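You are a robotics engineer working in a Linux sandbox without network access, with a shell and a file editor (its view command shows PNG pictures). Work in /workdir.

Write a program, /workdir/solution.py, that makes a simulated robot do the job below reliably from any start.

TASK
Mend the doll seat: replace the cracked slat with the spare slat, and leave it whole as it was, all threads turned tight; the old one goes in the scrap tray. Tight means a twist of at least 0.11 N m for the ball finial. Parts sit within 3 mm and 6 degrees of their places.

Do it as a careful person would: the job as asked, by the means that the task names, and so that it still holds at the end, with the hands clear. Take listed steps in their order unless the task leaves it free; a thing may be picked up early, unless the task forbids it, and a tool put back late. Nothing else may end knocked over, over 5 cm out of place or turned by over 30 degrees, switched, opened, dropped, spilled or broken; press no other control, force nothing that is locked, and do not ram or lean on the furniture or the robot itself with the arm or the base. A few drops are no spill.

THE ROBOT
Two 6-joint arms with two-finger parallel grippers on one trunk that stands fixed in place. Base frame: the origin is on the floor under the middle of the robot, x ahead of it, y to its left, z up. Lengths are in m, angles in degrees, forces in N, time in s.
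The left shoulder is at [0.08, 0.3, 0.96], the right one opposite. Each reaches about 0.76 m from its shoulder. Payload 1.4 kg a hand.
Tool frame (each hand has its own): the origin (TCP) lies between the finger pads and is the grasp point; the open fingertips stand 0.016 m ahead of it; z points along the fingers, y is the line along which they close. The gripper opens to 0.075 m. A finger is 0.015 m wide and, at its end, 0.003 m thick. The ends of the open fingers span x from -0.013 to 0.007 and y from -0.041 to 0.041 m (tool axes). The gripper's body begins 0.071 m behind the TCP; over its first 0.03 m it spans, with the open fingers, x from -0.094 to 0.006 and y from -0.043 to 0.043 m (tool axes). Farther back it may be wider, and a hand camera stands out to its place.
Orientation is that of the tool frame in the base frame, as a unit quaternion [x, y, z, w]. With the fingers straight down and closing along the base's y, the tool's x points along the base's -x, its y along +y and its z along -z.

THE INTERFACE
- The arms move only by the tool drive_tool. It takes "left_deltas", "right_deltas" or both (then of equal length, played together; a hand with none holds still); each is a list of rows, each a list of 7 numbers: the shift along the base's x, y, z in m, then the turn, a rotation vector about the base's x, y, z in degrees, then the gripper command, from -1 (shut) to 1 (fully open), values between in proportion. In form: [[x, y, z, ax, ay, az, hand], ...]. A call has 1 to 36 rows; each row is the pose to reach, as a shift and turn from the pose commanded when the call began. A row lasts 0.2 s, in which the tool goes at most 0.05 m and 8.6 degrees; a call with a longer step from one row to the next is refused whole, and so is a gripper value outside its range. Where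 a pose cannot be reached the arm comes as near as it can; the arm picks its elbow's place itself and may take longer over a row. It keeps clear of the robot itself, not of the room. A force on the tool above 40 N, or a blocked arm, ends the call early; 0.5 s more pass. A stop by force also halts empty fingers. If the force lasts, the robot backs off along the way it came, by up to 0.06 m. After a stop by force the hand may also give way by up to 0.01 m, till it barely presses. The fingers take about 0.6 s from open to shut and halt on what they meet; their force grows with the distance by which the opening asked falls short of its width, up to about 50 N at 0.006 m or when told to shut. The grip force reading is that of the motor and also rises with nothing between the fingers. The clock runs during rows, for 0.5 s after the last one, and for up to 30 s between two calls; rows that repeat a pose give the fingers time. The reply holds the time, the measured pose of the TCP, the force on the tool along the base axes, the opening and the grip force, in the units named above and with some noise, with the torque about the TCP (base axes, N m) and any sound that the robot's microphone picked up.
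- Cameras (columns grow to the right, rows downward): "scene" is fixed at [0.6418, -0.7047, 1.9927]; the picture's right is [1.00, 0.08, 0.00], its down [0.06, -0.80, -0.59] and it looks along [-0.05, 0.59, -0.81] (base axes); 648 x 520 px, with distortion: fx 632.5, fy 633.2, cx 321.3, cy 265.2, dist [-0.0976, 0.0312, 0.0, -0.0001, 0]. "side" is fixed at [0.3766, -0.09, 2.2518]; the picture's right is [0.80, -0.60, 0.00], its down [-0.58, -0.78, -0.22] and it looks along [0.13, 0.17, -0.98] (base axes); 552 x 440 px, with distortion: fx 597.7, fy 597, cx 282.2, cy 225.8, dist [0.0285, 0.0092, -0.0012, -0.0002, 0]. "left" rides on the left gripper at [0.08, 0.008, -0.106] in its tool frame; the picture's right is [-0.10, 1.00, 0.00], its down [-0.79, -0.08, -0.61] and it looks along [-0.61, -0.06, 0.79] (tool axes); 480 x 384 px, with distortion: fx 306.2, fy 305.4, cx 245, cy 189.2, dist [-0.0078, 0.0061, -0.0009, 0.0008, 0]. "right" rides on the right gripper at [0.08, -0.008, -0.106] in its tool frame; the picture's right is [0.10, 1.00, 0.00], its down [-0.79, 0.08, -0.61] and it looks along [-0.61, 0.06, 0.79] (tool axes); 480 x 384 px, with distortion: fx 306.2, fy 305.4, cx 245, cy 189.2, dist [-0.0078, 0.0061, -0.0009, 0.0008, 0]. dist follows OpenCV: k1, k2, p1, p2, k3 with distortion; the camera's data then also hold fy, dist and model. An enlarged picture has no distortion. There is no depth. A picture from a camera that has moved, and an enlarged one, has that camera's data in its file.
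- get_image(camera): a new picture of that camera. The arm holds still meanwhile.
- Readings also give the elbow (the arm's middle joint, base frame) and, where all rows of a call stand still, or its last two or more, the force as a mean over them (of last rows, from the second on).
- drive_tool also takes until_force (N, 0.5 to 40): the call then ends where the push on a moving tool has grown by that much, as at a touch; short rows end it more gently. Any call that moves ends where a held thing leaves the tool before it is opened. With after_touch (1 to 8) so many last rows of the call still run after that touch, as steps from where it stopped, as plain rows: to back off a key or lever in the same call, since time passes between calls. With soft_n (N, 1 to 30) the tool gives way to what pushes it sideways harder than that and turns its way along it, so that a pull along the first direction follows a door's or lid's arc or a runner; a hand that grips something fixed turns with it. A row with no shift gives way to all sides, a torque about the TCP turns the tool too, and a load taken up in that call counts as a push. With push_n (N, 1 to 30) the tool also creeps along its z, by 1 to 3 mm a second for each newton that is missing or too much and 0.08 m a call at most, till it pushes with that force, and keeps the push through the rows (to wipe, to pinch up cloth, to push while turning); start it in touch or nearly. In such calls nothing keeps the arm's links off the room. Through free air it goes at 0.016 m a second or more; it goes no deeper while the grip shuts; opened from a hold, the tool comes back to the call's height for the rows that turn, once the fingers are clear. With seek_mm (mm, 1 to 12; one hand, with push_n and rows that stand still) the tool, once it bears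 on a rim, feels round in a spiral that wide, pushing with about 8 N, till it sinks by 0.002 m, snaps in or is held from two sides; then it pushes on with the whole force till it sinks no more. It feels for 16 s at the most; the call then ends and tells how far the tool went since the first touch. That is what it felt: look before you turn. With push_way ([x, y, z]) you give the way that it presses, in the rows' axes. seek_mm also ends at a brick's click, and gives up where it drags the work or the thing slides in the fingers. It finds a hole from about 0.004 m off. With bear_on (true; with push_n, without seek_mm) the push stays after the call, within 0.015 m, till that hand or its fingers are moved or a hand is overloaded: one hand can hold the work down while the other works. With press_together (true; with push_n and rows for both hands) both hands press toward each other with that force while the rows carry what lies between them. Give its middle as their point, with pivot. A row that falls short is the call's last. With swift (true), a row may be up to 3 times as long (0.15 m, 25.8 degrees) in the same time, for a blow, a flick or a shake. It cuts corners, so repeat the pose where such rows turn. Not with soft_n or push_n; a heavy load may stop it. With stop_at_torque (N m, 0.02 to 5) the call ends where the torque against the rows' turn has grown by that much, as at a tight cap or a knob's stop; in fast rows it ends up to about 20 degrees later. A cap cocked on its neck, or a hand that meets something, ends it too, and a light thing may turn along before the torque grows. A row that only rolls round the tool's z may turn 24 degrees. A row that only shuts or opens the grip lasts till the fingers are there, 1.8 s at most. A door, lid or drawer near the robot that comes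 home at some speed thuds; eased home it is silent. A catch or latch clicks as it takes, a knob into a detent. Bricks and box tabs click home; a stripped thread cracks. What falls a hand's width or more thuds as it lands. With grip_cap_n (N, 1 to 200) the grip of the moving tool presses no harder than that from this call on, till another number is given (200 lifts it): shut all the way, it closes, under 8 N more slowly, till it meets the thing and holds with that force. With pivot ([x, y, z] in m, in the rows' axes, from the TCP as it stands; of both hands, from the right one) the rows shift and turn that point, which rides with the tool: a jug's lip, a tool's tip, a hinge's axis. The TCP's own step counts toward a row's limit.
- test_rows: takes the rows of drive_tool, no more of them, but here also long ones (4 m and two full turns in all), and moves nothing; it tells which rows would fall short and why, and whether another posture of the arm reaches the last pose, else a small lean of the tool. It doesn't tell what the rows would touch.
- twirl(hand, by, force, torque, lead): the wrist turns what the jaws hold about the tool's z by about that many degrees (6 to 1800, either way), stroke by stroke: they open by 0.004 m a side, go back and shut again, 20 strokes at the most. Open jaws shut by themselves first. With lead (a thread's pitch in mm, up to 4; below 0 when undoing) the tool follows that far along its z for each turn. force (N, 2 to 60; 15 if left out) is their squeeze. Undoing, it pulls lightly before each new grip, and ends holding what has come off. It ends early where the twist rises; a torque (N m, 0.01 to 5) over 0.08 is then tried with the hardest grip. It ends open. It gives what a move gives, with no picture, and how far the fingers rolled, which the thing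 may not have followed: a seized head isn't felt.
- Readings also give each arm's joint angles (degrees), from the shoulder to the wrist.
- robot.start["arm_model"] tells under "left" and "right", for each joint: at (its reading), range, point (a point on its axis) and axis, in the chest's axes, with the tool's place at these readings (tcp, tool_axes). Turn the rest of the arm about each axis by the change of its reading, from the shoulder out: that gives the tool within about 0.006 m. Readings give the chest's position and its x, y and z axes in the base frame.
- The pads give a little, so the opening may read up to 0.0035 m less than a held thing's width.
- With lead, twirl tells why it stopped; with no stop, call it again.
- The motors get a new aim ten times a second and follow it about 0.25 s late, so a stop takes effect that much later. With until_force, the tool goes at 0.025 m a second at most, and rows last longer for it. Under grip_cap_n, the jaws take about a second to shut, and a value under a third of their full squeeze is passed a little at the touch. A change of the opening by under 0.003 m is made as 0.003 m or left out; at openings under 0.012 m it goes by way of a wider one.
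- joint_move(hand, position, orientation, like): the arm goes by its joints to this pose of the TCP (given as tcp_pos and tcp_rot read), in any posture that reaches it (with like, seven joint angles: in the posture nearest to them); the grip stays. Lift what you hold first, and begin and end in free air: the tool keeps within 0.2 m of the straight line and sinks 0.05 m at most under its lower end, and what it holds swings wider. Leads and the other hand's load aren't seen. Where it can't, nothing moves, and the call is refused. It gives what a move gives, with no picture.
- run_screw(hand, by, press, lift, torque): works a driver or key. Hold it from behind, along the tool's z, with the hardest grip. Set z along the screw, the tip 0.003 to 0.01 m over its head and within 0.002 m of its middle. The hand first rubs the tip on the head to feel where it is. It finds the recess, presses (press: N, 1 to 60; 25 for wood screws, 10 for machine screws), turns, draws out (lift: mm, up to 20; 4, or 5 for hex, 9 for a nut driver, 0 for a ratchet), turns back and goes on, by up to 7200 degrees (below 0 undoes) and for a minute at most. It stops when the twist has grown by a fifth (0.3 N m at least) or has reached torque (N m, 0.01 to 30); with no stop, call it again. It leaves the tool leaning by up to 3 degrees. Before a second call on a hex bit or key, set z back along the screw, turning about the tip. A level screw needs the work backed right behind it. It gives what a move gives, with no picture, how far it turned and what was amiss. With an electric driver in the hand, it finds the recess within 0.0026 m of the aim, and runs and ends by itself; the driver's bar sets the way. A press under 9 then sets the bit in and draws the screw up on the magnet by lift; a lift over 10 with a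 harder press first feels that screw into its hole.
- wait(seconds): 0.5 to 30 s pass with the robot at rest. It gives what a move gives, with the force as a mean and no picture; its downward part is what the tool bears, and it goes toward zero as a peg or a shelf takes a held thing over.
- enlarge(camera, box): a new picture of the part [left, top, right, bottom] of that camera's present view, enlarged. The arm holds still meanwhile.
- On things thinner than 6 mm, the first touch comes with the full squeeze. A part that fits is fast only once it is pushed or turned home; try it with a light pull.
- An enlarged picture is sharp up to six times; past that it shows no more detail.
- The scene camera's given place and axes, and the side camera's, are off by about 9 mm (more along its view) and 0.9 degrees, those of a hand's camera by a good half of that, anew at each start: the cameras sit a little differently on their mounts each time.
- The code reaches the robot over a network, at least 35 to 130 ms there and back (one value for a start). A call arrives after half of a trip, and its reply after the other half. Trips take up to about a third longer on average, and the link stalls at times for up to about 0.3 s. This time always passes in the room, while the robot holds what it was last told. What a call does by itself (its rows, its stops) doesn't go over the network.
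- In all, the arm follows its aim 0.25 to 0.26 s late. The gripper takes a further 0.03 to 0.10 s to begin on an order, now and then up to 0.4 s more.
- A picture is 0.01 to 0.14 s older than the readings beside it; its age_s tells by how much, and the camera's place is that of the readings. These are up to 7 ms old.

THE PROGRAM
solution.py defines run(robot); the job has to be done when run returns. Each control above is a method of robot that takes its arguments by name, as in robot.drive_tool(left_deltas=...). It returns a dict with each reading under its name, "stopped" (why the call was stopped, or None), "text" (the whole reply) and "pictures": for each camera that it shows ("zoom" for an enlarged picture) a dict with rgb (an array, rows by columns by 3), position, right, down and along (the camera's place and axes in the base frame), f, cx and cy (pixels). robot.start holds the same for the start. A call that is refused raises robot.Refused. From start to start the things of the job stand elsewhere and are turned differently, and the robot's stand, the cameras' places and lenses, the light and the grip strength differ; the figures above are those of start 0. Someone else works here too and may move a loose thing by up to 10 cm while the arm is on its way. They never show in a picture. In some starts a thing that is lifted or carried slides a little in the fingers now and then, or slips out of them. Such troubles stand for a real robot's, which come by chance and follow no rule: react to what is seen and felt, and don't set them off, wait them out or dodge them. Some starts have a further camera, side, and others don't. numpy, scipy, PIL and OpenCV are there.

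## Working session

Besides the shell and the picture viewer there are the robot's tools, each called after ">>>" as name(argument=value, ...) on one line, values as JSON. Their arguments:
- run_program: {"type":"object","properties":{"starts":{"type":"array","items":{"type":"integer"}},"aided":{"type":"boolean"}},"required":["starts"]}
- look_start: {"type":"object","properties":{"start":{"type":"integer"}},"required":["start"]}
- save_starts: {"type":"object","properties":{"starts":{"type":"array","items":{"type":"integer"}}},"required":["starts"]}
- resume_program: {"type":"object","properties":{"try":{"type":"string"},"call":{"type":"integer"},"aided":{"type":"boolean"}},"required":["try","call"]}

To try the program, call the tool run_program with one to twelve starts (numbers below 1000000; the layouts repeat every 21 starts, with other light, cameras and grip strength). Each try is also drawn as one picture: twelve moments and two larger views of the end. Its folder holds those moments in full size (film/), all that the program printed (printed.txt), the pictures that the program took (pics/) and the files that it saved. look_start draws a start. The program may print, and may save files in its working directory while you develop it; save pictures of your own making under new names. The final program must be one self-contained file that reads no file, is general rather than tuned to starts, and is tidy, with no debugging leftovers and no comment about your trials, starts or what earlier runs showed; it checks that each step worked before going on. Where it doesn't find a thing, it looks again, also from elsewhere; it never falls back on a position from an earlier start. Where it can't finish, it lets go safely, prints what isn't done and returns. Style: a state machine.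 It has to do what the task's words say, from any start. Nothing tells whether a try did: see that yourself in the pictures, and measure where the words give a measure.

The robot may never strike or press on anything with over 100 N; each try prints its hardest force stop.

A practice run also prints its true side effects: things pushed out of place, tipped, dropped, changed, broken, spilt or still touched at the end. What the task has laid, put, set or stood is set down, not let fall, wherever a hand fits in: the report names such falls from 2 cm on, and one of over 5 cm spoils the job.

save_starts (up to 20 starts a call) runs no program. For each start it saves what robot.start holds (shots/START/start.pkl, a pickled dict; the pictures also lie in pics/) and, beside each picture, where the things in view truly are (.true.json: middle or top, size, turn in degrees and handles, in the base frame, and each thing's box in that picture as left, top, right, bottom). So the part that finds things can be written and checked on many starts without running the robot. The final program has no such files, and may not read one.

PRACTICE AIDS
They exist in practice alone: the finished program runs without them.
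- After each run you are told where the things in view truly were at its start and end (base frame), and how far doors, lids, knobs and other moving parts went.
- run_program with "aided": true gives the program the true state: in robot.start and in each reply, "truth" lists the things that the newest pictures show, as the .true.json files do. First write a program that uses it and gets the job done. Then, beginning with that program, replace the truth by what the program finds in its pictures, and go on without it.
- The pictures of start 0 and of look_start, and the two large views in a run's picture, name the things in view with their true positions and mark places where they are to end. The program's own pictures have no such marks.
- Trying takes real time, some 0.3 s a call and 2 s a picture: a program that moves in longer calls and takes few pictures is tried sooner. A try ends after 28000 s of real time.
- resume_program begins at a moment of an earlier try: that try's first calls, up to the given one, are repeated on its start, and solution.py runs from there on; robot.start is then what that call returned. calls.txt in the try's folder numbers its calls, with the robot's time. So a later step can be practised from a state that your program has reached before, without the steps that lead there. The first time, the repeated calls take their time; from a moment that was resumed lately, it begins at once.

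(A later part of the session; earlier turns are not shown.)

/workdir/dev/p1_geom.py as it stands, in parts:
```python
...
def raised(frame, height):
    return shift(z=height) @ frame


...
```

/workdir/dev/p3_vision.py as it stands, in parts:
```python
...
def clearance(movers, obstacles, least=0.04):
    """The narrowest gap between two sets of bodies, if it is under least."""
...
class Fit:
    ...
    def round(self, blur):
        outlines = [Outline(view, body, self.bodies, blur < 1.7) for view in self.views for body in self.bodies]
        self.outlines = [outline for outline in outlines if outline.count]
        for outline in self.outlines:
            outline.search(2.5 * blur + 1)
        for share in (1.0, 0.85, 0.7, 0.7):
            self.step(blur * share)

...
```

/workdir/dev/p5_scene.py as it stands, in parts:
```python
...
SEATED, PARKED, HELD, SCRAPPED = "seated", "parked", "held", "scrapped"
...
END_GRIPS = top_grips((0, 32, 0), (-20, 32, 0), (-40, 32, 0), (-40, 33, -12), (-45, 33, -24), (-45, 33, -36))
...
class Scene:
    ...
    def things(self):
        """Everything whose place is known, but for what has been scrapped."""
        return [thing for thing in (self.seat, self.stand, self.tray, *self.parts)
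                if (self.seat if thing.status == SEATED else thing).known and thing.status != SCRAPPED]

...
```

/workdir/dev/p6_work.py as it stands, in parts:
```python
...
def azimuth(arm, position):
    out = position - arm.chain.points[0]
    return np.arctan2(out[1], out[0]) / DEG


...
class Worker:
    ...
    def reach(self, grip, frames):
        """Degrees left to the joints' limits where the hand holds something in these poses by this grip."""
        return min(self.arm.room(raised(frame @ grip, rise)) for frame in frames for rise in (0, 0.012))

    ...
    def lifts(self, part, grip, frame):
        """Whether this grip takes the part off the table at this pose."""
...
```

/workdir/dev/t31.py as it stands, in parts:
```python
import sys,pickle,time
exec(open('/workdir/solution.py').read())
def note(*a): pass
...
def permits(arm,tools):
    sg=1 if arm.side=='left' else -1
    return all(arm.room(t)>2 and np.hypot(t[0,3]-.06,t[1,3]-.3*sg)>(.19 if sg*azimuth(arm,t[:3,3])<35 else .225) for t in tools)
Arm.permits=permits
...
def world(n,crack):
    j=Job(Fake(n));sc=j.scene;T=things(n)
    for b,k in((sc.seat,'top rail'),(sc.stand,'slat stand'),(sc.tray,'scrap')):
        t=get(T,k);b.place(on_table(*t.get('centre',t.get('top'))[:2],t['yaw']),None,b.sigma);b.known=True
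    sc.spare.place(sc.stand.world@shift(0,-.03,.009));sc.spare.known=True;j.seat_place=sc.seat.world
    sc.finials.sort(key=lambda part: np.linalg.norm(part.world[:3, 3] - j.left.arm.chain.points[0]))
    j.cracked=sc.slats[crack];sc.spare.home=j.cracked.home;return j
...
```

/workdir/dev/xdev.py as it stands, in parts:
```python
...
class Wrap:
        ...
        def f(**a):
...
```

View /workdir/start0/pics/000_scene.png

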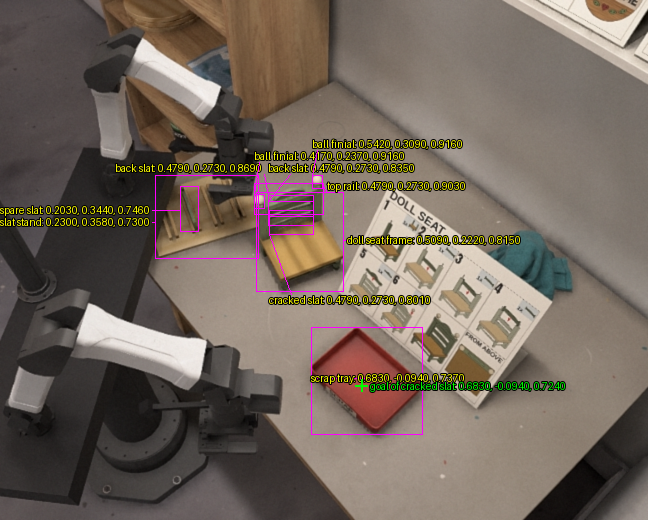

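```bash
cd /workdir/dev; cat > t32.py <<'E'
from t31 import *
for n in (0,4,5,9,18):
    j=world(n,0);sc=j.scene;T=things(n)
    w=j.left
    part=sc.spare;fr=part.world
    for p in (*sc.finials,sc.rail,*sc.slats): p.status=SCRAPPED
    print(n,(fr[:3,3]*1e3).round())
    for g in END_GRIPS:
        print('  ',(g[:3,3]*1e3).round(),round(w.reach(g,[fr,raised(fr,.03)])),[round(1e3*sc.clearance(f@g,.026,ignore=[part]),1) for f in (fr,raised(fr,.03))],w.lifts(part,g,fr),round(np.hypot((fr@g)[0,3]-.06,(fr@g)[1,3]-.3),3),round(azimuth(w.arm,(fr@g)[:3,3])))
E
python3 t32.py; grep -n "def lifts" -A14 old5/p6_work.py;  grep -n "def suits" -A10 old5/p6_work.py; grep -n "END_GRIPS =" -A3 old5/*.py; sed -n 343,382p ../runs/035_start0/log.txt | cut -c1-200
```

```text
0 [203. 344. 729.]
   [ 0.  0. 32.] 15 [np.float64(-8.9), np.float64(-8.9)] False 0.15 17
   [ 0.  0. 32.] 12 [np.float64(-19.5), np.float64(-19.5)] False 0.15 17
   [20.  0. 32.] 17 [np.float64(0.2), np.float64(0.2)] False 0.155 10
   [-20.   0.  32.] 12 [np.float64(-25.0), np.float64(-24.5)] False 0.148 25
   [40.  0. 32.] 19 [np.float64(3.5), np.float64(7.2)] False 0.162 3
   [-40.   0.  32.] 14 [np.float64(-26.9), np.float64(-21.2)] False 0.149 33
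   [40.  0. 33.] 26 [np.float64(3.6), np.float64(17.4)] False 0.162 3
   [-40.   0.  33.] 18 [np.float64(-37.5), np.float64(-26.0)] False 0.149 33
   [45.  0. 33.] 35 [np.float64(3.5), np.float64(24.8)] False 0.164 2
   [-45.   0.  33.] 26 [np.float64(-30.4), np.float64(-27.0)] False 0.149 35
   [45.  0. 33.] 38 [np.float64(4.1), np.float64(31.2)] False 0.164 2
   [-45.   0.  33.] 33 [np.float64(-16.6), np.float64(-26.2)] False 0.149 35
4 [198. 287. 729.]
   [ 0.  0. 32.] 18 [np.float64(-38.6), np.float64(-32.0)] False 0.139 -5
   [ 0.  0. 32.] -17 [np.float64(-31.0), np.float64(-38.0)] False 0.139 -5
   [20.  0. 32.] 22 [np.float64(-27.0), np.float64(-27.0)] False 0.156 -9
   [-20.   0.  32.] -9 [np.float64(-31.0), np.float64(-38.0)] False 0.122 0
   [40.  0. 32.] 26 [np.float64(-11.0), np.float64(-11.0)] False 0.174 -12
   [-40.   0.  32.] -3 [np.float64(-37.3), np.float64(-38.0)] False 0.107 6
   [40.  0. 33.] 37 [np.float64(3.6), np.float64(6.9)] False 0.174 -12
   [-40.   0.  33.] -6 [np.float64(-40.0), np.float64(-39.9)] False 0.107 6
   [45.  0. 33.] 37 [np.float64(3.4), np.float64(14.5)] False 0.178 -13
   [-45.   0.  33.] -2 [np.float64(-39.3), np.float64(-40.0)] False 0.103 8
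   [45.  0. 33.] 26 [np.float64(-25.8), np.float64(-17.6)] False 0.178 -13
   [-45.   0.  33.] 5 [np.float64(-39.6), np.float64(-39.9)] False 0.103 8
5 [209. 314. 729.]
   [ 0.  0. 32.] 18 [np.float64(-15.4), np.float64(-15.4)] False 0.149 6
   [ 0.  0. 32.] 8 [np.float64(-22.9), np.float64(-22.9)] False 0.149 6
   [20.  0. 32.] 21 [np.float64(-3.7), np.float64(-3.7)] False 0.16 -1
   [-20.   0.  32.] 7 [np.float64(-31.0), np.float64(-34.7)] False 0.14 13
   [40.  0. 32.] 24 [np.float64(3.5), np.float64(6.8)] False 0.173 -6
   [-40.   0.  32.] 7 [np.float64(-31.0), np.float64(-38.0)] False 0.134 20
   [40.  0. 33.] 33 [np.float64(3.6), np.float64(8.2)] False 0.173 -6
   [-40.   0.  33.] 9 [np.float64(-39.5), np.float64(-38.3)] False 0.134 20
   [45.  0. 33.] 41 [np.float64(-26.3), np.float64(-16.8)] False 0.177 -7
   [-45.   0.  33.] 14 [np.float64(-38.0), np.float64(-36.9)] False 0.132 23
   [45.  0. 33.] 32 [np.float64(-39.3), np.float64(-39.8)] False 0.177 -7
   [-45.   0.  33.] 21 [np.float64(-38.6), np.float64(-39.2)] False 0.132 23
9 [196. 279. 729.]
   [ 0.  0. 32.] 18 [np.float64(-38.6), np.float64(-32.0)] False 0.138 -9
   [ 0.  0. 32.] -29 [np.float64(-31.0), np.float64(-38.0)] False 0.138 -9
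   [20.  0. 32.] 23 [np.float64(-31.1), np.float64(-31.1)] False 0.156 -12
   [-20.   0.  32.] -21 [np.float64(-31.0), np.float64(-38.0)] False 0.12 -5
   [40.  0. 32.] 27 [np.float64(-14.2), np.float64(-14.2)] False 0.175 -14
   [-40.   0.  32.] -10 [np.float64(-37.3), np.float64(-38.0)] False 0.102 0
   [40.  0. 33.] 38 [np.float64(3.6), np.float64(4.9)] False 0.175 -14
   [-40.   0.  33.] -9 [np.float64(-40.0), np.float64(-39.9)] False 0.102 0
   [45.  0. 33.] 36 [np.float64(1.8), np.float64(7.5)] False 0.18 -15
   [-45.   0.  33.] -7 [np.float64(-40.0), np.float64(-40.0)] False 0.098 1
   [45.  0. 33.] 25 [np.float64(-13.8), np.float64(-7.4)] False 0.18 -15
   [-45.   0.  33.] 1 [np.float64(-39.9), np.float64(-39.9)] False 0.098 1
18 [200. 285. 729.]
   [ 0.  0. 32.] 18 [np.float64(-31.3), np.float64(-31.3)] False 0.141 -6
   [ 0.  0. 32.] -5 [np.float64(-31.0), np.float64(-36.6)] False 0.141 -6
   [20.  0. 32.] 21 [np.float64(-17.9), np.float64(-17.9)] False 0.156 -11
   [-20.   0.  32.] 2 [np.float64(-31.0), np.float64(-38.0)] False 0.126 0
   [40.  0. 32.] 26 [np.float64(-4.5), np.float64(-4.5)] False 0.172 -15
   [-40.   0.  32.] 0 [np.float64(-31.0), np.float64(-38.0)] False 0.114 7
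   [40.  0. 33.] 36 [np.float64(3.6), np.float64(8.8)] False 0.172 -15
   [-40.   0.  33.] -1 [np.float64(-40.0), np.float64(-39.9)] False 0.114 7
   [45.  0. 33.] 38 [np.float64(-18.8), np.float64(-8.8)] False 0.177 -16
   [-45.   0.  33.] 4 [np.float64(-39.3), np.float64(-40.0)] False 0.111 9
   [45.  0. 33.] 28 [np.float64(-37.4), np.float64(-28.5)] False 0.177 -16
   [-45.   0.  33.] 10 [np.float64(-38.6), np.float64(-39.2)] False 0.111 9
143:    def lifts(self, part, grip, frame):
144-        """Whether this grip takes the part off the table at this pose."""
145-        return self.suits(part, grip, [frame, raised(frame, 0.03)]) and self.arm.permits(
146-            [self.leaned(raised(frame @ grip, rise)) for rise in (0.2, 0.1, 0.05, 0)])
147-
148-    def home_for(self, part):
149-        """The place in the seat, one or the other way round, to which the hand can take the part that it holds."""
150-        grip, seat = inverse(part.local), self.scene.seat.world
151-        if part.kind is FINIALS:
152-            return part.home @ turn(z=self.sweep(part)[2] + 180 - heading(seat) - heading(grip))
153-        return next((home for home in part.homes if self.suits(part, grip, part.course(seat @ home))), None)
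154-
155-    def grip_for(self, part):
156-        """A grip for the parked part: one that also serves at the seat, else one nearer its far end."""
157-        if part.kind is FINIALS:
132:    def suits(self, part, grip, frames):
133-        """Whether the hand reaches the part in these poses by this grip without touching anything else."""
134-        return self.reach(grip, frames) > 3 and all(
135-            self.scene.clearance(frame @ grip, part.kind.width + 0.018, ignore=[part]) > 2.5 * MM for frame in frames)
136-
137-    def seat_grips(self, part, home):
138-        """The grips that take the part between this place in the seat and the seat's top, the easy ones first."""
139-        frames = part.course(self.scene.seat.world @ home)
140-        grips = [grip for grip in part.kind.grips if self.suits(part, grip, frames)]
141-        return sorted(grips, key=lambda grip: -min(EASY, self.reach(grip, frames)))
142-
old5/p5_scene.py:34:END_GRIPS = bar_grips((0, 32, 0), (-20, 32, 0), (-40, 32, 0), (-40, 33, -12), (-45, 33, -24), (-45, 33, -36))
old5/p5_scene.py-35-RAILS = Kind(RAIL, 0.022, STUD_TOP, 0.0035, 0.072, 30, np.array([(0, 0), (1, 0), (-1, 0), (0, 0), (0, 0.8), (0, -0.8), (2, 0), (-2, 0)]) * MM, bar_grips((12, 20, 10), (15, 20, 20), (15, 20, 30)))
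old5/p5_scene.py-36-SEAT_GRIPS = bar_grips((2, 20, 10), (2, 20, 20), (2, 20, 0))
old5/p5_scene.py-37-FINIALS = Kind(FINIAL, 0.0238, STUD_TOP, 0.0015, 0.0, 20, np.zeros((4, 2)), [])
## cp 469 fetch spare slat t=858.1
      look#474 [ 1.5 -1.1  0.4  2.2  2.7  2.1] seat [470. 270.] 35 seat:122/144 stand:96/111 middle:29/45 topsla:28/46 toprai:42/43 firstf:11/13 second:12/12 spares:29/30
      look#476 [ 1.4 -1.1  0.4  2.4  2.5  2.1] seat [470. 270.] 35 seat:19/24 stand:46/84 firstf:15/17 second:24/26 spares:47/47
870 align [ 4.55 -0.06 -4.03  0.04 -0.89 -0.31]
      look#478 [ 1.4 -1.   0.4  2.4  2.6  2.1] seat [470. 270.] 35 seat:22/25 stand:81/130 firstf:14/17 second:31/33 spares:43/44
871 align [ 0.58  1.03  0.86  0.11 -0.21  0.48]
      look#480 [ 1.4 -1.   0.4  2.4  2.6  2.1] seat [470. 270.] 35 seat:14/17 stand:76/125 firstf:13/15 second:21/23 spares:40/54
873 align [ 1.96 -0.86  0.71 -0.25 -0.36 -0.28]
      look#487 [ 1.3 -1.1  0.4  2.3  2.6  2.2] seat [470. 270.] 35 seat:17/17 stand:83/126 firstf:14/16 second:22/24 spares:37/53
881 align [-0.6  -0.13  1.72  0.1   0.29 -0.09]
      look#494 [ 1.3 -1.1  0.4  2.3  2.6  2.2] seat [470. 270.] 35 seat:17/17 stand:68/118 firstf:13/16 second:23/23 spares:37/49
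888 align [-0.03 -0.02 -0.21  0.24  0.15  0.09]
      look#496 [ 1.3 -1.1  0.4  2.3  2.6  2.2] seat [470. 270.] 35 seat:16/17 stand:50/96 firstf:24/29 second:22/23 spares:30/32
      look#498 [ 1.3 -1.2  0.3  2.3  2.5  2.3] seat [470. 269.] 34 seat:35/41 stand:51/96 firstf:21/23 second:25/30 spares:32/34
## cp 498 park spare slat t=892.8
893 place [ -0. 122.   9.   0.  -0. 180.]
      look#504 [ 1.5 -0.6 -0.1  3.1  2.4  2.9] seat [470. 269.] 34 stand:31/50 middle:37/38 topsla:33/35 toprai:59/59 spares:34/34
      look#506 [ 1.4 -0.2  0.   2.2  2.4  2.8] seat [470. 269.] 34 stand:80/81 middle:62/63 topsla:69/71 toprai:80/80 spares:44/50
910 swivel [-10.89  -1.01   9.46  -0.03 -18.49  -1.4 ]
      look#509 [ 1.5 -0.1  0.1  2.2  1.8  2.6] seat [470. 269.] 34 stand:215/223 middle:143/144 topsla:68/69 toprai:78/79 spares:224/227
916 sink 0.8
      look#513 [ 1.1 -0.3 -0.2  1.8  1.7  2.1] seat [470. 269.] 34 stand:66/67 middle:65/66 topsla:71/72 toprai:85/85 spares:60/62
917 down [ 1.67  2.24  6.29  0.44 -0.58 -0.88]
      truth ('spare s', 340, 416, 756, 116.0, 9)
      look#516 [ 1.1  0.2 -0.2  2.1  1.9  2.3] seat [470. 269.] 34 stand:89/91 middle:48/62 topsla:62/64 toprai:88/101 spares:68/68
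## cp 516 fetch spare slat t=920.1
      look#521 [ 1.2  0.3 -0.5  2.   1.8  2.1] seat [470. 269.] 34 stand:68/76 middle:18/19 topsla:18/19 toprai:47/48 spares:37/37
      look#523 [ 1.3  0.6 -0.6  1.9  1.2  1.9] seat [470. 269.] 34 stand:85/89 middle:77/81 topsla:89/94 toprai:83/86 spares:74/74
930 align [ 3.55  0.15 -0.    0.36 -0.22  0.37]
      look#530 [ 1.3  0.6 -0.6  1.9  1.   2.1] seat [470. 269.] 34 stand:83/93 middle:73/75 topsla:94/97 toprai:87/91 spares:53/53
936 align [-0.79 -0.89 -0.26  0.69  0.71  0.23]
      look#532 [ 1.8  0.8 -0.7  1.8  1.5  2.1] seat [470. 269.] 34 stand:77/84 middle:88/89 topsla:93/95 toprai:73/75 second:20/20 spares:53/56
938 align [ 1.57 -0.31  1.39 -0.59 -0.4  -0.2 ]
      look#539 [ 1.5  0.7 -0.7  1.7  2.   1.9] seat [470. 269.] 34 stand:76/87 middle:89/89 topsla:94/96 toprai:75/79 second:18/19 spares:54/55
944 align [-0.18 -0.99  1.49 -0.86 -0.14 -0.21]
      look#546 [ 1.5  0.6 -0.7  1.7  2.1  1.9] seat [470. 269.] 34 stand:82/87 middle:91/91 topsla:97/99 toprai:76/78 second:17/18 spares:49/52
951 align [-0.4  -0.05 -0.08 -0.55 -0.06  0.  ]
      look#548 [ 1.6  0.5 -0.7  1.6  2.1  1.9] seat [470. 269.] 34 stand:62/63 middle:98/102 topsla:94/97 toprai:74/77 second:20/20 spares:34/37
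      look#550 [ 1.1  0.9 -0.8  1.8  1.5  2.2] seat [470. 269.] 34 stand:58/61 middle:81/85 topsla:87/89 toprai:91/94 spares:42/42
## cp 550 fit spare slat t=955.4
```

```bash
cd /workdir/dev; sed -i 's/(.19 if sg/(.157 if sg/' t31.py; cp ../solution.py /tmp/sol_t31.py; sed -i "s#/workdir/solution.py#/tmp/sol_t31.py#" t31.py; (python3 t31.py plain > /tmp/plain.txt 2>&1; python3 t31.py 0 60 > /tmp/drops.txt 2>&1) & sleep 150; cat /tmp/plain.txt
```

```text
0 True 29 None 7 
1 True 29 None 7 
2 True 27 None 7 
3 True 27 None 5 
4 True 29 None 6 
5 True 29 None 5 
6 True 27 None 6 
7 True 29 None 6 
8 True 29 None 5 
9 True 29 None 6 
10 True 29 None 6 
11 True 27 None 6 
12 True 27 None 7 
13 True 29 None 6 
14 True 27 None 6 
15 True 27 None 6 
16 True 29 None 7 
17 True 30 None 6 
18 True 29 None 5 
19 True 29 None 7 
20 True 27 None 6 
```

>>> run_program(starts=[0,2,4,5,8,11,14,17], aided=true)

```text
start 0: the program ran to its end; ended at 2625 s after 2132 calls; force stops 0; side effects: none; picture: runs/037_start0/film.png
truly, at the start (base frame, m): doll seat frame middle [0.509, 0.222, 0.815], turned 30.0 degrees; spare slat middle [0.203, 0.344, 0.746], turned -63.0 degrees; back slat middle [0.479, 0.273, 0.835], turned 30.0 degrees; back slat middle [0.479, 0.273, 0.869], turned 30.0 degrees; top rail middle [0.479, 0.273, 0.903], turned 30.0 degrees; ball finial middle [0.417, 0.237, 0.916], turned 30.0 degrees; ball finial middle [0.542, 0.309, 0.916], turned 30.0 degrees; cracked slat middle [0.479, 0.273, 0.801], turned 30.0 degrees; scrap top [0.683, -0.094, 0.724], turned -41.0 degrees; slat stand middle [0.23, 0.358, 0.73], turned -63.0 degrees; scrap tray middle [0.683, -0.094, 0.737], turned -41.0 degrees
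truly, at the end (base frame, m): doll seat frame middle [0.503, 0.253, 0.815], turned 41.0 degrees; spare slat middle [0.464, 0.298, 0.801], turned 41.0 degrees; back slat middle [0.465, 0.298, 0.835], turned 41.0 degrees; back slat middle [0.464, 0.298, 0.869], turned 41.0 degrees; top rail middle [0.465, 0.298, 0.903], turned 40.0 degrees; ball finial middle [0.531, 0.398, 0.735], turned 164.0 degrees; ball finial middle [0.519, 0.345, 0.916], turned -173.0 degrees; cracked slat middle [0.712, -0.095, 0.728], turned -53.0 degrees; scrap top [0.683, -0.094, 0.724], turned -41.0 degrees; slat stand middle [0.232, 0.359, 0.73], turned -63.0 degrees; scrap tray middle [0.683, -0.094, 0.737], turned -41.0 degrees
park: the left hand does not get where it should
fit: the spare slat sticks short of its place
fit: the spare slat sticks short of its place
fit: the spare slat sticks short of its place
fetch: the right finial is out of reach
fetch: the right finial is out of reach
fetch: the right finial is out of reach
fetch: the right finial is out of reach
Not done: the right finial is not in its place; the right finial is not tight

start 2: the program ran to its end; ended at 982 s after 499 calls; force stops 0; side effects: none; picture: runs/037_start2/film.png
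truly, at the start (base frame, m): doll seat frame middle [0.501, 0.189, 0.815], turned -7.0 degrees; spare slat middle [0.256, 0.422, 0.746], turned -53.0 degrees; back slat middle [0.508, 0.248, 0.835], turned -7.0 degrees; back slat middle [0.508, 0.248, 0.869], turned -7.0 degrees; top rail middle [0.508, 0.248, 0.903], turned -7.0 degrees; ball finial middle [0.437, 0.257, 0.916], turned -7.0 degrees; ball finial middle [0.579, 0.239, 0.916], turned -7.0 degrees; cracked slat middle [0.508, 0.248, 0.801], turned -7.0 degrees; scrap top [0.688, -0.031, 0.724], turned -38.0 degrees; slat stand middle [0.28, 0.44, 0.73], turned -53.0 degrees; scrap tray middle [0.688, -0.031, 0.737], turned -38.0 degrees
truly, at the end (base frame, m): doll seat frame middle [0.509, 0.197, 0.815], turned -13.0 degrees; spare slat middle [0.256, 0.422, 0.746], turned -53.0 degrees; back slat middle [0.522, 0.255, 0.835], turned -13.0 degrees; back slat middle [0.522, 0.255, 0.869], turned -13.0 degrees; top rail middle [0.521, 0.256, 0.903], turned -13.0 degrees; ball finial middle [0.497, 0.035, 0.732], turned 138.0 degrees; cracked slat middle [0.522, 0.255, 0.801], turned -13.0 degrees; scrap top [0.688, -0.031, 0.724], turned -38.0 degrees; slat stand middle [0.28, 0.44, 0.73], turned -53.0 degrees
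search: the spare slat is not to be seen
remove: the left finial is not between the fingers
remove: the left finial is not between the fingers
remove: the left finial is not between the fingers
remove: the left finial is not between the fingers
Not done: the cracked slat is not in the scrap tray; the right finial is not in its place; the left finial is not in its place; the spare slat is not in its place; the right finial is not tight; the left finial is not tight

start 4: the program ran to its end; ended at 2355 s after 1659 calls; force stops 0; side effects: none; picture: runs/037_start4/film.png
truly, at the start (base frame, m): doll seat frame middle [0.444, 0.078, 0.815], turned 2.0 degrees; spare slat middle [0.199, 0.287, 0.746], turned -37.0 degrees; back slat middle [0.442, 0.137, 0.835], turned 2.0 degrees; back slat middle [0.442, 0.137, 0.869], turned 2.0 degrees; top rail middle [0.442, 0.137, 0.903], turned 2.0 degrees; ball finial middle [0.37, 0.134, 0.916], turned 2.0 degrees; ball finial middle [0.514, 0.14, 0.916], turned 2.0 degrees; cracked slat middle [0.442, 0.137, 0.801], turned 2.0 degrees; scrap top [0.636, -0.122, 0.724], turned -56.0 degrees; slat stand middle [0.216, 0.311, 0.73], turned -37.0 degrees; scrap tray middle [0.636, -0.122, 0.737], turned -56.0 degrees
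truly, at the end (base frame, m): doll seat frame middle [0.455, 0.081, 0.815], turned 4.0 degrees; spare slat middle [0.45, 0.14, 0.801], turned 5.0 degrees; back slat middle [0.45, 0.14, 0.835], turned 5.0 degrees; back slat middle [0.451, 0.14, 0.869], turned 5.0 degrees; top rail middle [0.45, 0.139, 0.903], turned 4.0 degrees; ball finial middle [0.379, 0.135, 0.916], turned -161.0 degrees; ball finial middle [0.522, 0.146, 0.916], turned 78.0 degrees; cracked slat middle [0.634, -0.129, 0.728], turned 117.0 degrees; scrap top [0.636, -0.122, 0.724], turned -56.0 degrees; slat stand middle [0.217, 0.312, 0.73], turned -37.0 degrees; scrap tray middle [0.636, -0.122, 0.737], turned -56.0 degrees
Done: the seat is mended.

start 5: the program ran to its end; ended at 765 s after 382 calls; force stops 0; side effects: none; picture: runs/037_start5/film.png
truly, at the start (base frame, m): doll seat frame middle [0.385, 0.087, 0.815], turned -16.0 degrees; spare slat middle [0.209, 0.315, 0.746], turned -54.0 degrees; back slat middle [0.401, 0.144, 0.835], turned -16.0 degrees; back slat middle [0.401, 0.144, 0.869], turned -16.0 degrees; top rail middle [0.401, 0.144, 0.903], turned -16.0 degrees; ball finial middle [0.332, 0.164, 0.916], turned -16.0 degrees; ball finial middle [0.471, 0.124, 0.916], turned -16.0 degrees; cracked slat middle [0.401, 0.144, 0.801], turned -16.0 degrees; scrap top [0.601, -0.091, 0.724], turned -34.0 degrees; slat stand middle [0.233, 0.332, 0.73], turned -54.0 degrees; scrap tray middle [0.601, -0.091, 0.737], turned -34.0 degrees
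truly, at the end (base frame, m): doll seat frame middle [0.386, 0.089, 0.815], turned -15.0 degrees; spare slat middle [0.209, 0.315, 0.746], turned -54.0 degrees; back slat middle [0.402, 0.146, 0.835], turned -15.0 degrees; back slat middle [0.402, 0.146, 0.869], turned -15.0 degrees; top rail middle [0.39, 0.441, 0.742], turned 24.0 degrees; ball finial middle [0.359, 0.309, 0.744], turned 94.0 degrees; ball finial middle [0.302, 0.273, 0.744], turned 94.0 degrees; cracked slat middle [0.401, 0.146, 0.801], turned -15.0 degrees; scrap top [0.601, -0.091, 0.724], turned -34.0 degrees; slat stand middle [0.233, 0.332, 0.73], turned -54.0 degrees; scrap tray middle [0.601, -0.091, 0.737], turned -34.0 degrees
park: there is no room for the top rail
park: there is no room for the top rail
park: there is no room for the top rail
park: there is no room for the top rail
park: there is no room for the top rail
Not done: the cracked slat is not in the scrap tray; the top rail is not in its place; the right finial is not in its place; the left finial is not in its place; the spare slat is not in its place; the right finial is not tight; the left finial is not tight

start 8: the program ran to its end; ended at 808 s after 420 calls; force stops 0; side effects: none; picture: runs/037_start8/film.png
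truly, at the start (base frame, m): doll seat frame middle [0.371, 0.044, 0.815], turned -8.0 degrees; spare slat middle [0.217, 0.318, 0.746], turned -47.0 degrees; back slat middle [0.379, 0.103, 0.835], turned -8.0 degrees; back slat middle [0.379, 0.103, 0.869], turned -8.0 degrees; top rail middle [0.379, 0.103, 0.903], turned -8.0 degrees; ball finial middle [0.308, 0.113, 0.916], turned -8.0 degrees; ball finial middle [0.451, 0.092, 0.916], turned -8.0 degrees; cracked slat middle [0.379, 0.103, 0.801], turned -8.0 degrees; scrap top [0.601, -0.12, 0.724], turned -50.0 degrees; slat stand middle [0.239, 0.339, 0.73], turned -47.0 degrees; scrap tray middle [0.601, -0.12, 0.737], turned -50.0 degrees
truly, at the end (base frame, m): doll seat frame middle [0.37, 0.045, 0.815], turned -7.0 degrees; spare slat middle [0.217, 0.318, 0.746], turned -47.0 degrees; back slat middle [0.378, 0.104, 0.835], turned -7.0 degrees; back slat middle [0.378, 0.103, 0.869], turned -7.0 degrees; top rail middle [0.386, 0.465, 0.742], turned 28.0 degrees; ball finial middle [0.368, 0.328, 0.744], turned 113.0 degrees; ball finial middle [0.318, 0.287, 0.744], turned 10.0 degrees; cracked slat middle [0.378, 0.104, 0.801], turned -7.0 degrees; scrap top [0.601, -0.12, 0.724], turned -50.0 degrees; slat stand middle [0.239, 0.339, 0.73], turned -47.0 degrees; scrap tray middle [0.601, -0.12, 0.737], turned -50.0 degrees
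park: the left hand does not get where it should
park: there is no room for the top rail
park: there is no room for the top rail
park: there is no room for the top rail
park: there is no room for the top rail
Not done: the cracked slat is not in the scrap tray; the top rail is not in its place; the right finial is not in its place; the left finial is not in its place; the spare slat is not in its place; the right finial is not tight; the left finial is not tight

start 11: the program ran to its end; ended at 837 s after 463 calls; force stops 0; side effects: none; picture: runs/037_start11/film.png
truly, at the start (base frame, m): doll seat frame middle [0.436, 0.141, 0.815], turned -60.0 degrees; spare slat middle [0.209, 0.38, 0.746], turned -54.0 degrees; back slat middle [0.487, 0.171, 0.835], turned -60.0 degrees; back slat middle [0.487, 0.171, 0.869], turned -60.0 degrees; top rail middle [0.487, 0.171, 0.903], turned -60.0 degrees; ball finial middle [0.451, 0.233, 0.916], turned -60.0 degrees; ball finial middle [0.524, 0.109, 0.916], turned -60.0 degrees; cracked slat middle [0.487, 0.171, 0.801], turned -60.0 degrees; scrap top [0.664, -0.035, 0.724], turned -7.0 degrees; slat stand middle [0.233, 0.398, 0.73], turned -54.0 degrees; scrap tray middle [0.664, -0.035, 0.737], turned -7.0 degrees
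truly, at the end (base frame, m): doll seat frame middle [0.43, 0.139, 0.815], turned -60.0 degrees; back slat middle [0.481, 0.169, 0.835], turned -60.0 degrees; back slat middle [0.481, 0.169, 0.869], turned -60.0 degrees; top rail middle [0.395, 0.484, 0.747], turned 36.0 degrees; ball finial middle [0.359, 0.376, 0.744], turned 23.0 degrees; ball finial middle [0.303, 0.333, 0.744], turned -53.0 degrees; cracked slat middle [0.481, 0.169, 0.801], turned -60.0 degrees; scrap top [0.664, -0.035, 0.724], turned -7.0 degrees; slat stand middle [0.233, 0.398, 0.73], turned -54.0 degrees
park: the left hand does not get where it should
park: there is no room for the top rail
park: there is no room for the top rail
park: there is no room for the top rail
park: there is no room for the top rail
Not done: the cracked slat is not in the scrap tray; the top rail is not in its place; the right finial is not in its place; the left finial is not in its place; the spare slat is not in its place; the right finial is not tight; the left finial is not tight

start 14: the program ran to its end; ended at 823 s after 463 calls; force stops 0; side effects: none; picture: runs/037_start14/film.png
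truly, at the start (base frame, m): doll seat frame middle [0.436, 0.119, 0.815], turned -87.0 degrees; spare slat middle [0.27, 0.366, 0.746], turned -61.0 degrees; back slat middle [0.495, 0.122, 0.835], turned -87.0 degrees; back slat middle [0.495, 0.122, 0.869], turned -87.0 degrees; top rail middle [0.495, 0.122, 0.903], turned -87.0 degrees; ball finial middle [0.492, 0.194, 0.916], turned -87.0 degrees; ball finial middle [0.498, 0.05, 0.916], turned -87.0 degrees; cracked slat middle [0.495, 0.122, 0.801], turned -87.0 degrees; scrap top [0.691, -0.104, 0.724], turned -23.0 degrees; slat stand middle [0.296, 0.381, 0.73], turned -61.0 degrees; scrap tray middle [0.691, -0.104, 0.737], turned -23.0 degrees
truly, at the end (base frame, m): doll seat frame middle [0.424, 0.109, 0.815], turned -83.0 degrees; spare slat middle [0.27, 0.366, 0.746], turned -61.0 degrees; back slat middle [0.482, 0.117, 0.835], turned -83.0 degrees; back slat middle [0.482, 0.117, 0.869], turned -83.0 degrees; top rail middle [0.46, 0.474, 0.742], turned 23.0 degrees; ball finial middle [0.359, 0.311, 0.744], turned -61.0 degrees; cracked slat middle [0.482, 0.117, 0.801], turned -83.0 degrees; scrap top [0.691, -0.104, 0.724], turned -23.0 degrees; slat stand middle [0.296, 0.381, 0.73], turned -61.0 degrees
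park: there is no room for the top rail
park: there is no room for the top rail
park: there is no room for the top rail
park: there is no room for the top rail
park: there is no room for the top rail
Not done: the cracked slat is not in the scrap tray; the top rail is not in its place; the right finial is not in its place; the left finial is not in its place; the spare slat is not in its place; the right finial is not tight; the left finial is not tight

start 17: the program ran to its end; ended at 1001 s after 587 calls; force stops 0; side effects: none; picture: runs/037_start17/film.png
truly, at the start (base frame, m): doll seat frame middle [0.468, 0.306, 0.815], turned -86.0 degrees; spare slat middle [0.21, 0.453, 0.746], turned -46.0 degrees; back slat middle [0.527, 0.311, 0.835], turned -86.0 degrees; back slat middle [0.527, 0.311, 0.869], turned -86.0 degrees; top rail middle [0.527, 0.311, 0.903], turned -86.0 degrees; ball finial middle [0.521, 0.382, 0.916], turned -86.0 degrees; ball finial middle [0.532, 0.239, 0.916], turned -86.0 degrees; cracked slat middle [0.527, 0.311, 0.801], turned -86.0 degrees; scrap top [0.654, 0.015, 0.724], turned -67.0 degrees; slat stand middle [0.231, 0.474, 0.73], turned -46.0 degrees; scrap tray middle [0.654, 0.015, 0.737], turned -67.0 degrees
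truly, at the end (base frame, m): doll seat frame middle [0.444, 0.305, 0.815], turned -71.0 degrees; spare slat middle [0.21, 0.453, 0.746], turned -46.0 degrees; back slat middle [0.5, 0.324, 0.835], turned -71.0 degrees; back slat middle [0.5, 0.324, 0.869], turned -71.0 degrees; top rail middle [0.375, 0.608, 0.742], turned 45.0 degrees; ball finial middle [0.358, 0.469, 0.744], turned 0.0 degrees; ball finial middle [0.309, 0.423, 0.744], turned 4.0 degrees; cracked slat middle [0.5, 0.324, 0.801], turned -71.0 degrees; scrap top [0.654, 0.015, 0.724], turned -67.0 degrees; slat stand middle [0.231, 0.474, 0.73], turned -46.0 degrees
remove: the left arm was stopped: stopped in row 7 (left hand): the held thing left the tool; the commanded pose is now the measured one
park: there is no room for the top rail
park: there is no room for the top rail
park: there is no room for the top rail
park: there is no room for the top rail
park: there is no room for the top rail
Not done: the cracked slat is not in the scrap tray; the top rail is not in its place; the right finial is not in its place; the left finial is not in its place; the spare slat is not in its place; the right finial is not tight; the left finial is not tight
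```

```bash
cd /workdir/runs; cat /tmp/drops.txt | cut -c1-190; for s in 5 8 11 14 17; do echo "=== $s"; grep -E "## cp|TROUBLE|place|down|lift|out " 037_start$s/log.txt | cut -c1-170 | tail -22; done
```

```text
0 False ('top rail', array([0.47, 0.41]), np.float64(0.42), 24) fetc:tr hand:tr the hands find no way to pass the top rail
1 False ('lowest slat', array([0.43, 0.21]), np.float64(0.38), 17) fetc:ls park:ls fetc:ls hand:ls the hands find no way to pass the lowest slat
2 True ('left finial', array([0.44, 0.32]), np.float64(0.38), 40) fetc:lf park:lf fetc:lf park:lf fetc:lf fit:lf 
3 False ('top rail', array([0.51, 0.25]), np.float64(0.46), 10) fetc:tr park:tr fetc:tr hand:tr the hands find no way to pass the top rail
4 False ('middle slat', array([0.49, 0.34]), np.float64(0.43), 49) fetc:ms hand:ms the hands find no way to pass the middle slat
5 False ('middle slat', array([0.38, 0.23]), np.float64(0.33), 12) fetc:ms park:ms fetc:ms hand:ms the hands find no way to pass the middle slat
6 False ('lowest slat', array([0.46, 0.41]), np.float64(0.42), 4) fetc:ls park:ls fetc:ls hand:ls the hands find no way to pass the lowest slat
7 True ('left finial', array([0.46, 0.26]), np.float64(0.4), 74) fetc:lf park:lf fetc:lf park:lf fetc:lf fit:lf 
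8 False ('middle slat', array([0.43, 0.29]), np.float64(0.37), 14) fetc:ms hand:ms the hands find no way to pass the middle slat
9 False ('lowest slat', array([0.45, 0.19]), np.float64(0.4), 12) fetc:ls hand:ls the hands find no way to pass the lowest slat
10 False ('top slat', array([0.39, 0.2 ]), np.float64(0.35), 13) fetc:ts the top slat is out of reach
11 False ('left finial', array([0.51, 0.31]), np.float64(0.45), 56) remo:tr park:tr remo:ts park:ts remo:ms park:ms the left finial is out of reach
12 False ('middle slat', array([0.56, 0.21]), np.float64(0.51), 20) fetc:ms the middle slat is out of reach
13 False ('top rail', array([0.57, 0.17]), np.float64(0.53), 42) fetc:tr the top rail is out of reach
14 True ('left finial', array([0.48, 0.32]), np.float64(0.42), 21) remo:tr park:tr remo:ts park:ts remo:ms park:ms 
15 True ('right finial', array([0.49, 0.44]), np.float64(0.45), 85) fetc:rf park:rf fetc:rf fit:rf insp 
16 False ('spare slat', array([0.48, 0.39]), np.float64(0.42), 9) fetc:ss hand:ss the hands find no way to pass the spare slat
17 False ('middle slat', array([0.6 , 0.36]), np.float64(0.55), 41) fetc:ms the middle slat is out of reach
18 False ('top rail', array([0.32, 0.47]), np.float64(0.3), 20) fetc:tr hand:tr the hands find no way to pass the top rail
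19 False ('spare slat', array([0.59, 0.49]), np.float64(0.56), 9) fetc:ss the spare slat is out of reach
20 True ('left finial', array([0.57, 0.35]), np.float64(0.51), 54) fetc:lf park:lf fetc:lf fit:lf fetc:rf fit:rf 
21 False ('top slat', array([0.39, 0.53]), np.float64(0.4), 19) remo:ms park:ms remo:ls hand:ls scra:ls fetc:ss the hands find no way to pass the top slat
22 False ('top slat', array([0.54, 0.18]), np.float64(0.49), 15) fetc:ts the top slat is out of reach
23 False ('right finial', array([0.55, 0.33]), np.float64(0.49), 64) remo:lf park:lf remo:tr park:tr remo:ts park:ts the right finial is out of reach
24 False ('middle slat', array([0.57, 0.23]), np.float64(0.51), 46) remo:ls hand:ls scra:ls fetc:ss fit:ss fetc:ms the hands find no way to pass the middle slat
25 False ('spare slat', array([0.43, 0.28]), np.float64(0.37), 36) fetc:ss hand:ss the hands find no way to pass the spare slat
26 False ('top rail', array([0.47, 0.47]), np.float64(0.44), 100) fetc:tr hand:tr the hands find no way to pass the top rail
27 True ('right finial', array([0.51, 0.39]), np.float64(0.46), 48) remo:lf park:lf remo:tr park:tr remo:ts park:ts 
28 False ('spare slat', array([0.41, 0.3 ]), np.float64(0.35), 9) fetc:ss hand:ss the hands find no way to pass the spare slat
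29 False ('left finial', array([0.37, 0.28]), np.float64(0.31), 14) fetc:lf the left finial is out of reach
30 True ('left finial', array([0.34, 0.24]), np.float64(0.29), 25) remo:tr park:tr remo:ts park:ts remo:ms park:ms 
31 False ('spare slat', array([0.52, 0.12]), np.float64(0.49), 21) fetc:ss hand:ss the hands find no way to pass the spare slat
32 True ('left finial', array([0.45, 0.36]), np.float64(0.39), 32) fetc:lf park:lf fetc:lf park:lf fetc:lf fit:lf 
33 True ('left finial', array([0.54, 0.31]), np.float64(0.48), 67) fetc:lf park:lf fetc:lf park:lf fetc:lf fit:lf 
34 True ('right finial', array([0.61, 0.22]), np.float64(0.56), 100) remo:lf park:lf remo:tr park:tr remo:ts park:ts 
35 True ('left finial', array([0.54, 0.36]), np.float64(0.49), 42) remo:tr park:tr remo:ts park:ts remo:ms park:ms 
36 False ('middle slat', array([0.49, 0.25]), np.float64(0.43), 8) remo:ls hand:ls scra:ls fetc:ss fit:ss fetc:ms the middle slat is out of reach
37 True ('left finial', array([0.28, 0.5 ]), np.float64(0.3), 8) remo:tr park:tr remo:ts park:ts remo:ms park:ms 
38 False ('top rail', array([0.45, 0.55]), np.float64(0.46), 32) remo:ts park:ts remo:ms park:ms remo:ls hand:ls the hands find no way to pass the top rail
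39 True ('left finial', array([0.38, 0.23]), np.float64(0.33), 44) fetc:lf park:lf fetc:lf park:lf fetc:lf fit:lf 
40 False ('spare slat', array([0.49, 0.42]), np.float64(0.45), 6) fetc:ss park:ss there is no room for the spare slat
41 False ('middle slat', array([0.48, 0.24]), np.float64(0.43), 5) fetc:ms the middle slat is out of reach
42 True ('left finial', array([0.48, 0.43]), np.float64(0.44), 87) remo:tr park:tr remo:ts park:ts remo:ms park:ms 
43 False ('spare slat', array([0.48, 0.29]), np.float64(0.42), 16) fetc:ss hand:ss the hands find no way to pass the spare slat
44 False ('top slat', array([0.53, 0.38]), np.float64(0.48), 23) fetc:ts park:ts fetc:ts hand:ts the hands find no way to pass the top slat
45 True ('right finial', array([0.49, 0.26]), np.float64(0.43), 51) fetc:rf park:rf fetc:rf fit:rf insp 
46 False ('spare slat', array([0.42, 0.25]), np.float64(0.37), 40) fetc:ss hand:ss the hands find no way to pass the spare slat
47 False ('left finial', array([0.29, 0.1 ]), np.float64(0.3), 30) remo:tr park:tr remo:ts park:ts remo:ms park:ms the left finial is out of reach
48 True ('left finial', array([0.47, 0.45]), np.float64(0.44), 30) remo:tr park:tr remo:ts park:ts remo:ms park:ms 
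49 False ('right finial', array([0.44, 0.18]), np.float64(0.4), 20) remo:lf park:lf remo:tr park:tr remo:ts park:ts the right finial is out of reach
50 False ('top slat', array([0.46, 0.31]), np.float64(0.4), 30) fetc:ts hand:ts the hands find no way to pass the top slat
51 False ('middle slat', array([0.45, 0.25]), np.float64(0.39), 48) remo:ls hand:ls scra:ls fetc:ss park:ss fetc:ss the hands find no way to pass the middle slat
52 True ('left finial', array([0.41, 0.28]), np.float64(0.35), 96) fetc:lf park:lf fetc:lf fit:lf fetc:rf fit:rf 
53 False ('top rail', array([0.54, 0.36]), np.float64(0.48), 33) fetc:tr park:tr fetc:tr hand:tr the hands find no way to pass the top rail
54 False ('top slat', array([0.58, 0.22]), np.float64(0.52), 50) remo:ms park:ms remo:ls hand:ls scra:ls fetc:ss the hands find no way to pass the top slat
55 True ('left finial', array([0.44, 0.28]), np.float64(0.38), 18) fetc:lf park:lf fetc:lf park:lf fetc:lf fit:lf 
56 False ('middle slat', array([0.5 , 0.23]), np.float64(0.44), 8) remo:ls hand:ls scra:ls fetc:ss fit:ss fetc:ms the middle slat is out of reach
57 True ('right finial', array([0.57, 0.39]), np.float64(0.51), 100) remo:lf park:lf remo:tr park:tr remo:ts park:ts 
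58 False ('spare slat', array([0.51, 0.22]), np.float64(0.46), 39) fetc:ss hand:ss the hands find no way to pass the spare slat
59 False ('top slat', array([0.59, 0.38]), np.float64(0.53), 37) fetc:ts the top slat is out of reach
=== 5
339 down [-3.19 -0.56  2.53 -0.23  0.66 -0.48]
## cp 144 remove left finial t=342.2
637 lift 5.3 [-0.61 -2.44  9.16]
## cp 294 park left finial t=637.1
637 place [ 93.    25.     9.    -0.02  -0.24 -57.6 ]
656 down [-6.39  1.15  1.1   0.43  2.05 -0.32]
## cp 312 remove top rail t=659.6
679 out 30.2 [-4.13 -0.71 30.82  0.75  0.22  0.21]
## cp 328 park top rail t=678.6
TROUBLE 678.6 park Trouble('there is no room for the top rail') ['park']
## cp 328 recover  t=678.6
## cp 333 park top rail t=686.2
TROUBLE 686.2 park Trouble('there is no room for the top rail') ['park']
## cp 333 recover  t=686.2
## cp 338 park top rail t=693.5
TROUBLE 693.5 park Trouble('there is no room for the top rail') ['park']
## cp 338 recover  t=693.5
## cp 343 park top rail t=700.9
TROUBLE 700.9 park Trouble('there is no room for the top rail') ['park']
## cp 343 recover  t=700.9
TROUBLE 715.6 park Trouble('there is no room for the top rail') ['park']
## cp 382 end t=765.1
=== 8
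## cp 157 remove left finial t=358.8
636 lift 7.9 [-2.11 -2.49  9.49]
## cp 286 park left finial t=636.0
636 place [ 93.    25.     9.    -0.03  -0.22 -39.14]
660 down [-2.94  0.61  1.26  0.01  0.69 -0.33]
## cp 310 remove top rail t=663.9
687 out 32.2 [-0.03 -1.05 32.48 -0.15 -0.31 -0.39]
## cp 329 park top rail t=687.0
687 place [ 40. 245.  -0.   0.   0.   0.]
TROUBLE 724.3 park Trouble('the left hand does not get where it should') ['park', 'set_down', 'align']
## cp 369 recover  t=724.3
## cp 374 park top rail t=731.7
TROUBLE 731.7 park Trouble('there is no room for the top rail') ['park']
## cp 374 recover  t=731.7
## cp 379 park top rail t=739.1
TROUBLE 739.1 park Trouble('there is no room for the top rail') ['park']
## cp 379 recover  t=739.1
## cp 384 park top rail t=746.5
TROUBLE 746.5 park Trouble('there is no room for the top rail') ['park']
## cp 384 recover  t=746.5
TROUBLE 761.0 park Trouble('there is no room for the top rail') ['park']
## cp 420 end t=808.4
=== 11
## cp 202 remove left finial t=389.8
672 lift 8.6 [ 0.46 -1.16  7.16]
## cp 335 park left finial t=671.8
672 place [ 93.    25.     9.    -0.    -0.05 -91.54]
690 down [-2.38 -1.2   0.35 -0.35  1.41 -0.02]
## cp 352 remove top rail t=693.0
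717 out 29.2 [-0.62 -1.34 29.65 -0.17  0.5   0.02]
## cp 373 park top rail t=716.7
717 place [ 40. 245.  -0.   0.   0.   0.]
TROUBLE 757.5 park Trouble('the left hand does not get where it should') ['park', 'set_down', 'align']
## cp 413 recover  t=757.5
## cp 418 park top rail t=764.2
TROUBLE 764.2 park Trouble('there is no room for the top rail') ['park']
## cp 418 recover  t=764.2
## cp 423 park top rail t=771.1
TROUBLE 771.1 park Trouble('there is no room for the top rail') ['park']
## cp 423 recover  t=771.1
## cp 428 park top rail t=778.2
TROUBLE 778.2 park Trouble('there is no room for the top rail') ['park']
## cp 428 recover  t=778.2
TROUBLE 792.1 park Trouble('there is no room for the top rail') ['park']
## cp 463 end t=837.0
=== 14
403 down [-1.85 -1.15  1.02  0.36  0.31 -0.31]
## cp 230 remove left finial t=406.2
688 lift 5.8 [ 0.35 -0.7   7.45]
## cp 368 park left finial t=687.5
688 place [  93.     25.      9.     -0.11    0.03 -110.46]
716 down [-4.21 -0.79  0.21 -1.    1.6  -1.3 ]
## cp 395 remove top rail t=719.6
737 out 38.1 [-1.37  1.17 38.38  0.66 -0.36  0.08]
## cp 409 park top rail t=736.8
TROUBLE 736.8 park Trouble('there is no room for the top rail') ['park']
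## cp 409 recover  t=736.8
## cp 414 park top rail t=744.1
TROUBLE 744.1 park Trouble('there is no room for the top rail') ['park']
## cp 414 recover  t=744.1
## cp 419 park top rail t=751.4
TROUBLE 751.4 park Trouble('there is no room for the top rail') ['park']
## cp 419 recover  t=751.4
## cp 424 park top rail t=758.5
TROUBLE 758.5 park Trouble('there is no room for the top rail') ['park']
## cp 424 recover  t=758.5
TROUBLE 772.3 park Trouble('there is no room for the top rail') ['park']
## cp 463 end t=823.0
=== 17
763 down [-5.82 -1.2   0.79 -0.15  1.46 -0.31]
## cp 441 remove top rail t=766.5
TROUBLE 783.6 remove Trouble('the left arm was stopped: stopped in row 7 (left hand): the held thing left the tool; the commanded pose is now the measured one') ['remove'
## cp 453 recover  t=783.6
## cp 462 search top rail t=801.2
## cp 515 shots t=885.6
## cp 515 remove top rail t=885.6
914 out 26.2 [-1.74  0.96 27.64 -0.35  0.03  0.42]
## cp 534 park top rail t=914.2
TROUBLE 914.2 park Trouble('there is no room for the top rail') ['park']
## cp 534 recover  t=914.2
## cp 539 park top rail t=921.9
TROUBLE 921.9 park Trouble('there is no room for the top rail') ['park']
## cp 539 recover  t=921.9
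## cp 544 park top rail t=929.1
TROUBLE 929.1 park Trouble('there is no room for the top rail') ['park']
## cp 544 recover  t=929.1
## cp 549 park top rail t=936.3
TROUBLE 936.3 park Trouble('there is no room for the top rail') ['park']
## cp 549 recover  t=936.3
TROUBLE 950.5 park Trouble('there is no room for the top rail') ['park']
## cp 587 end t=1001.2
```

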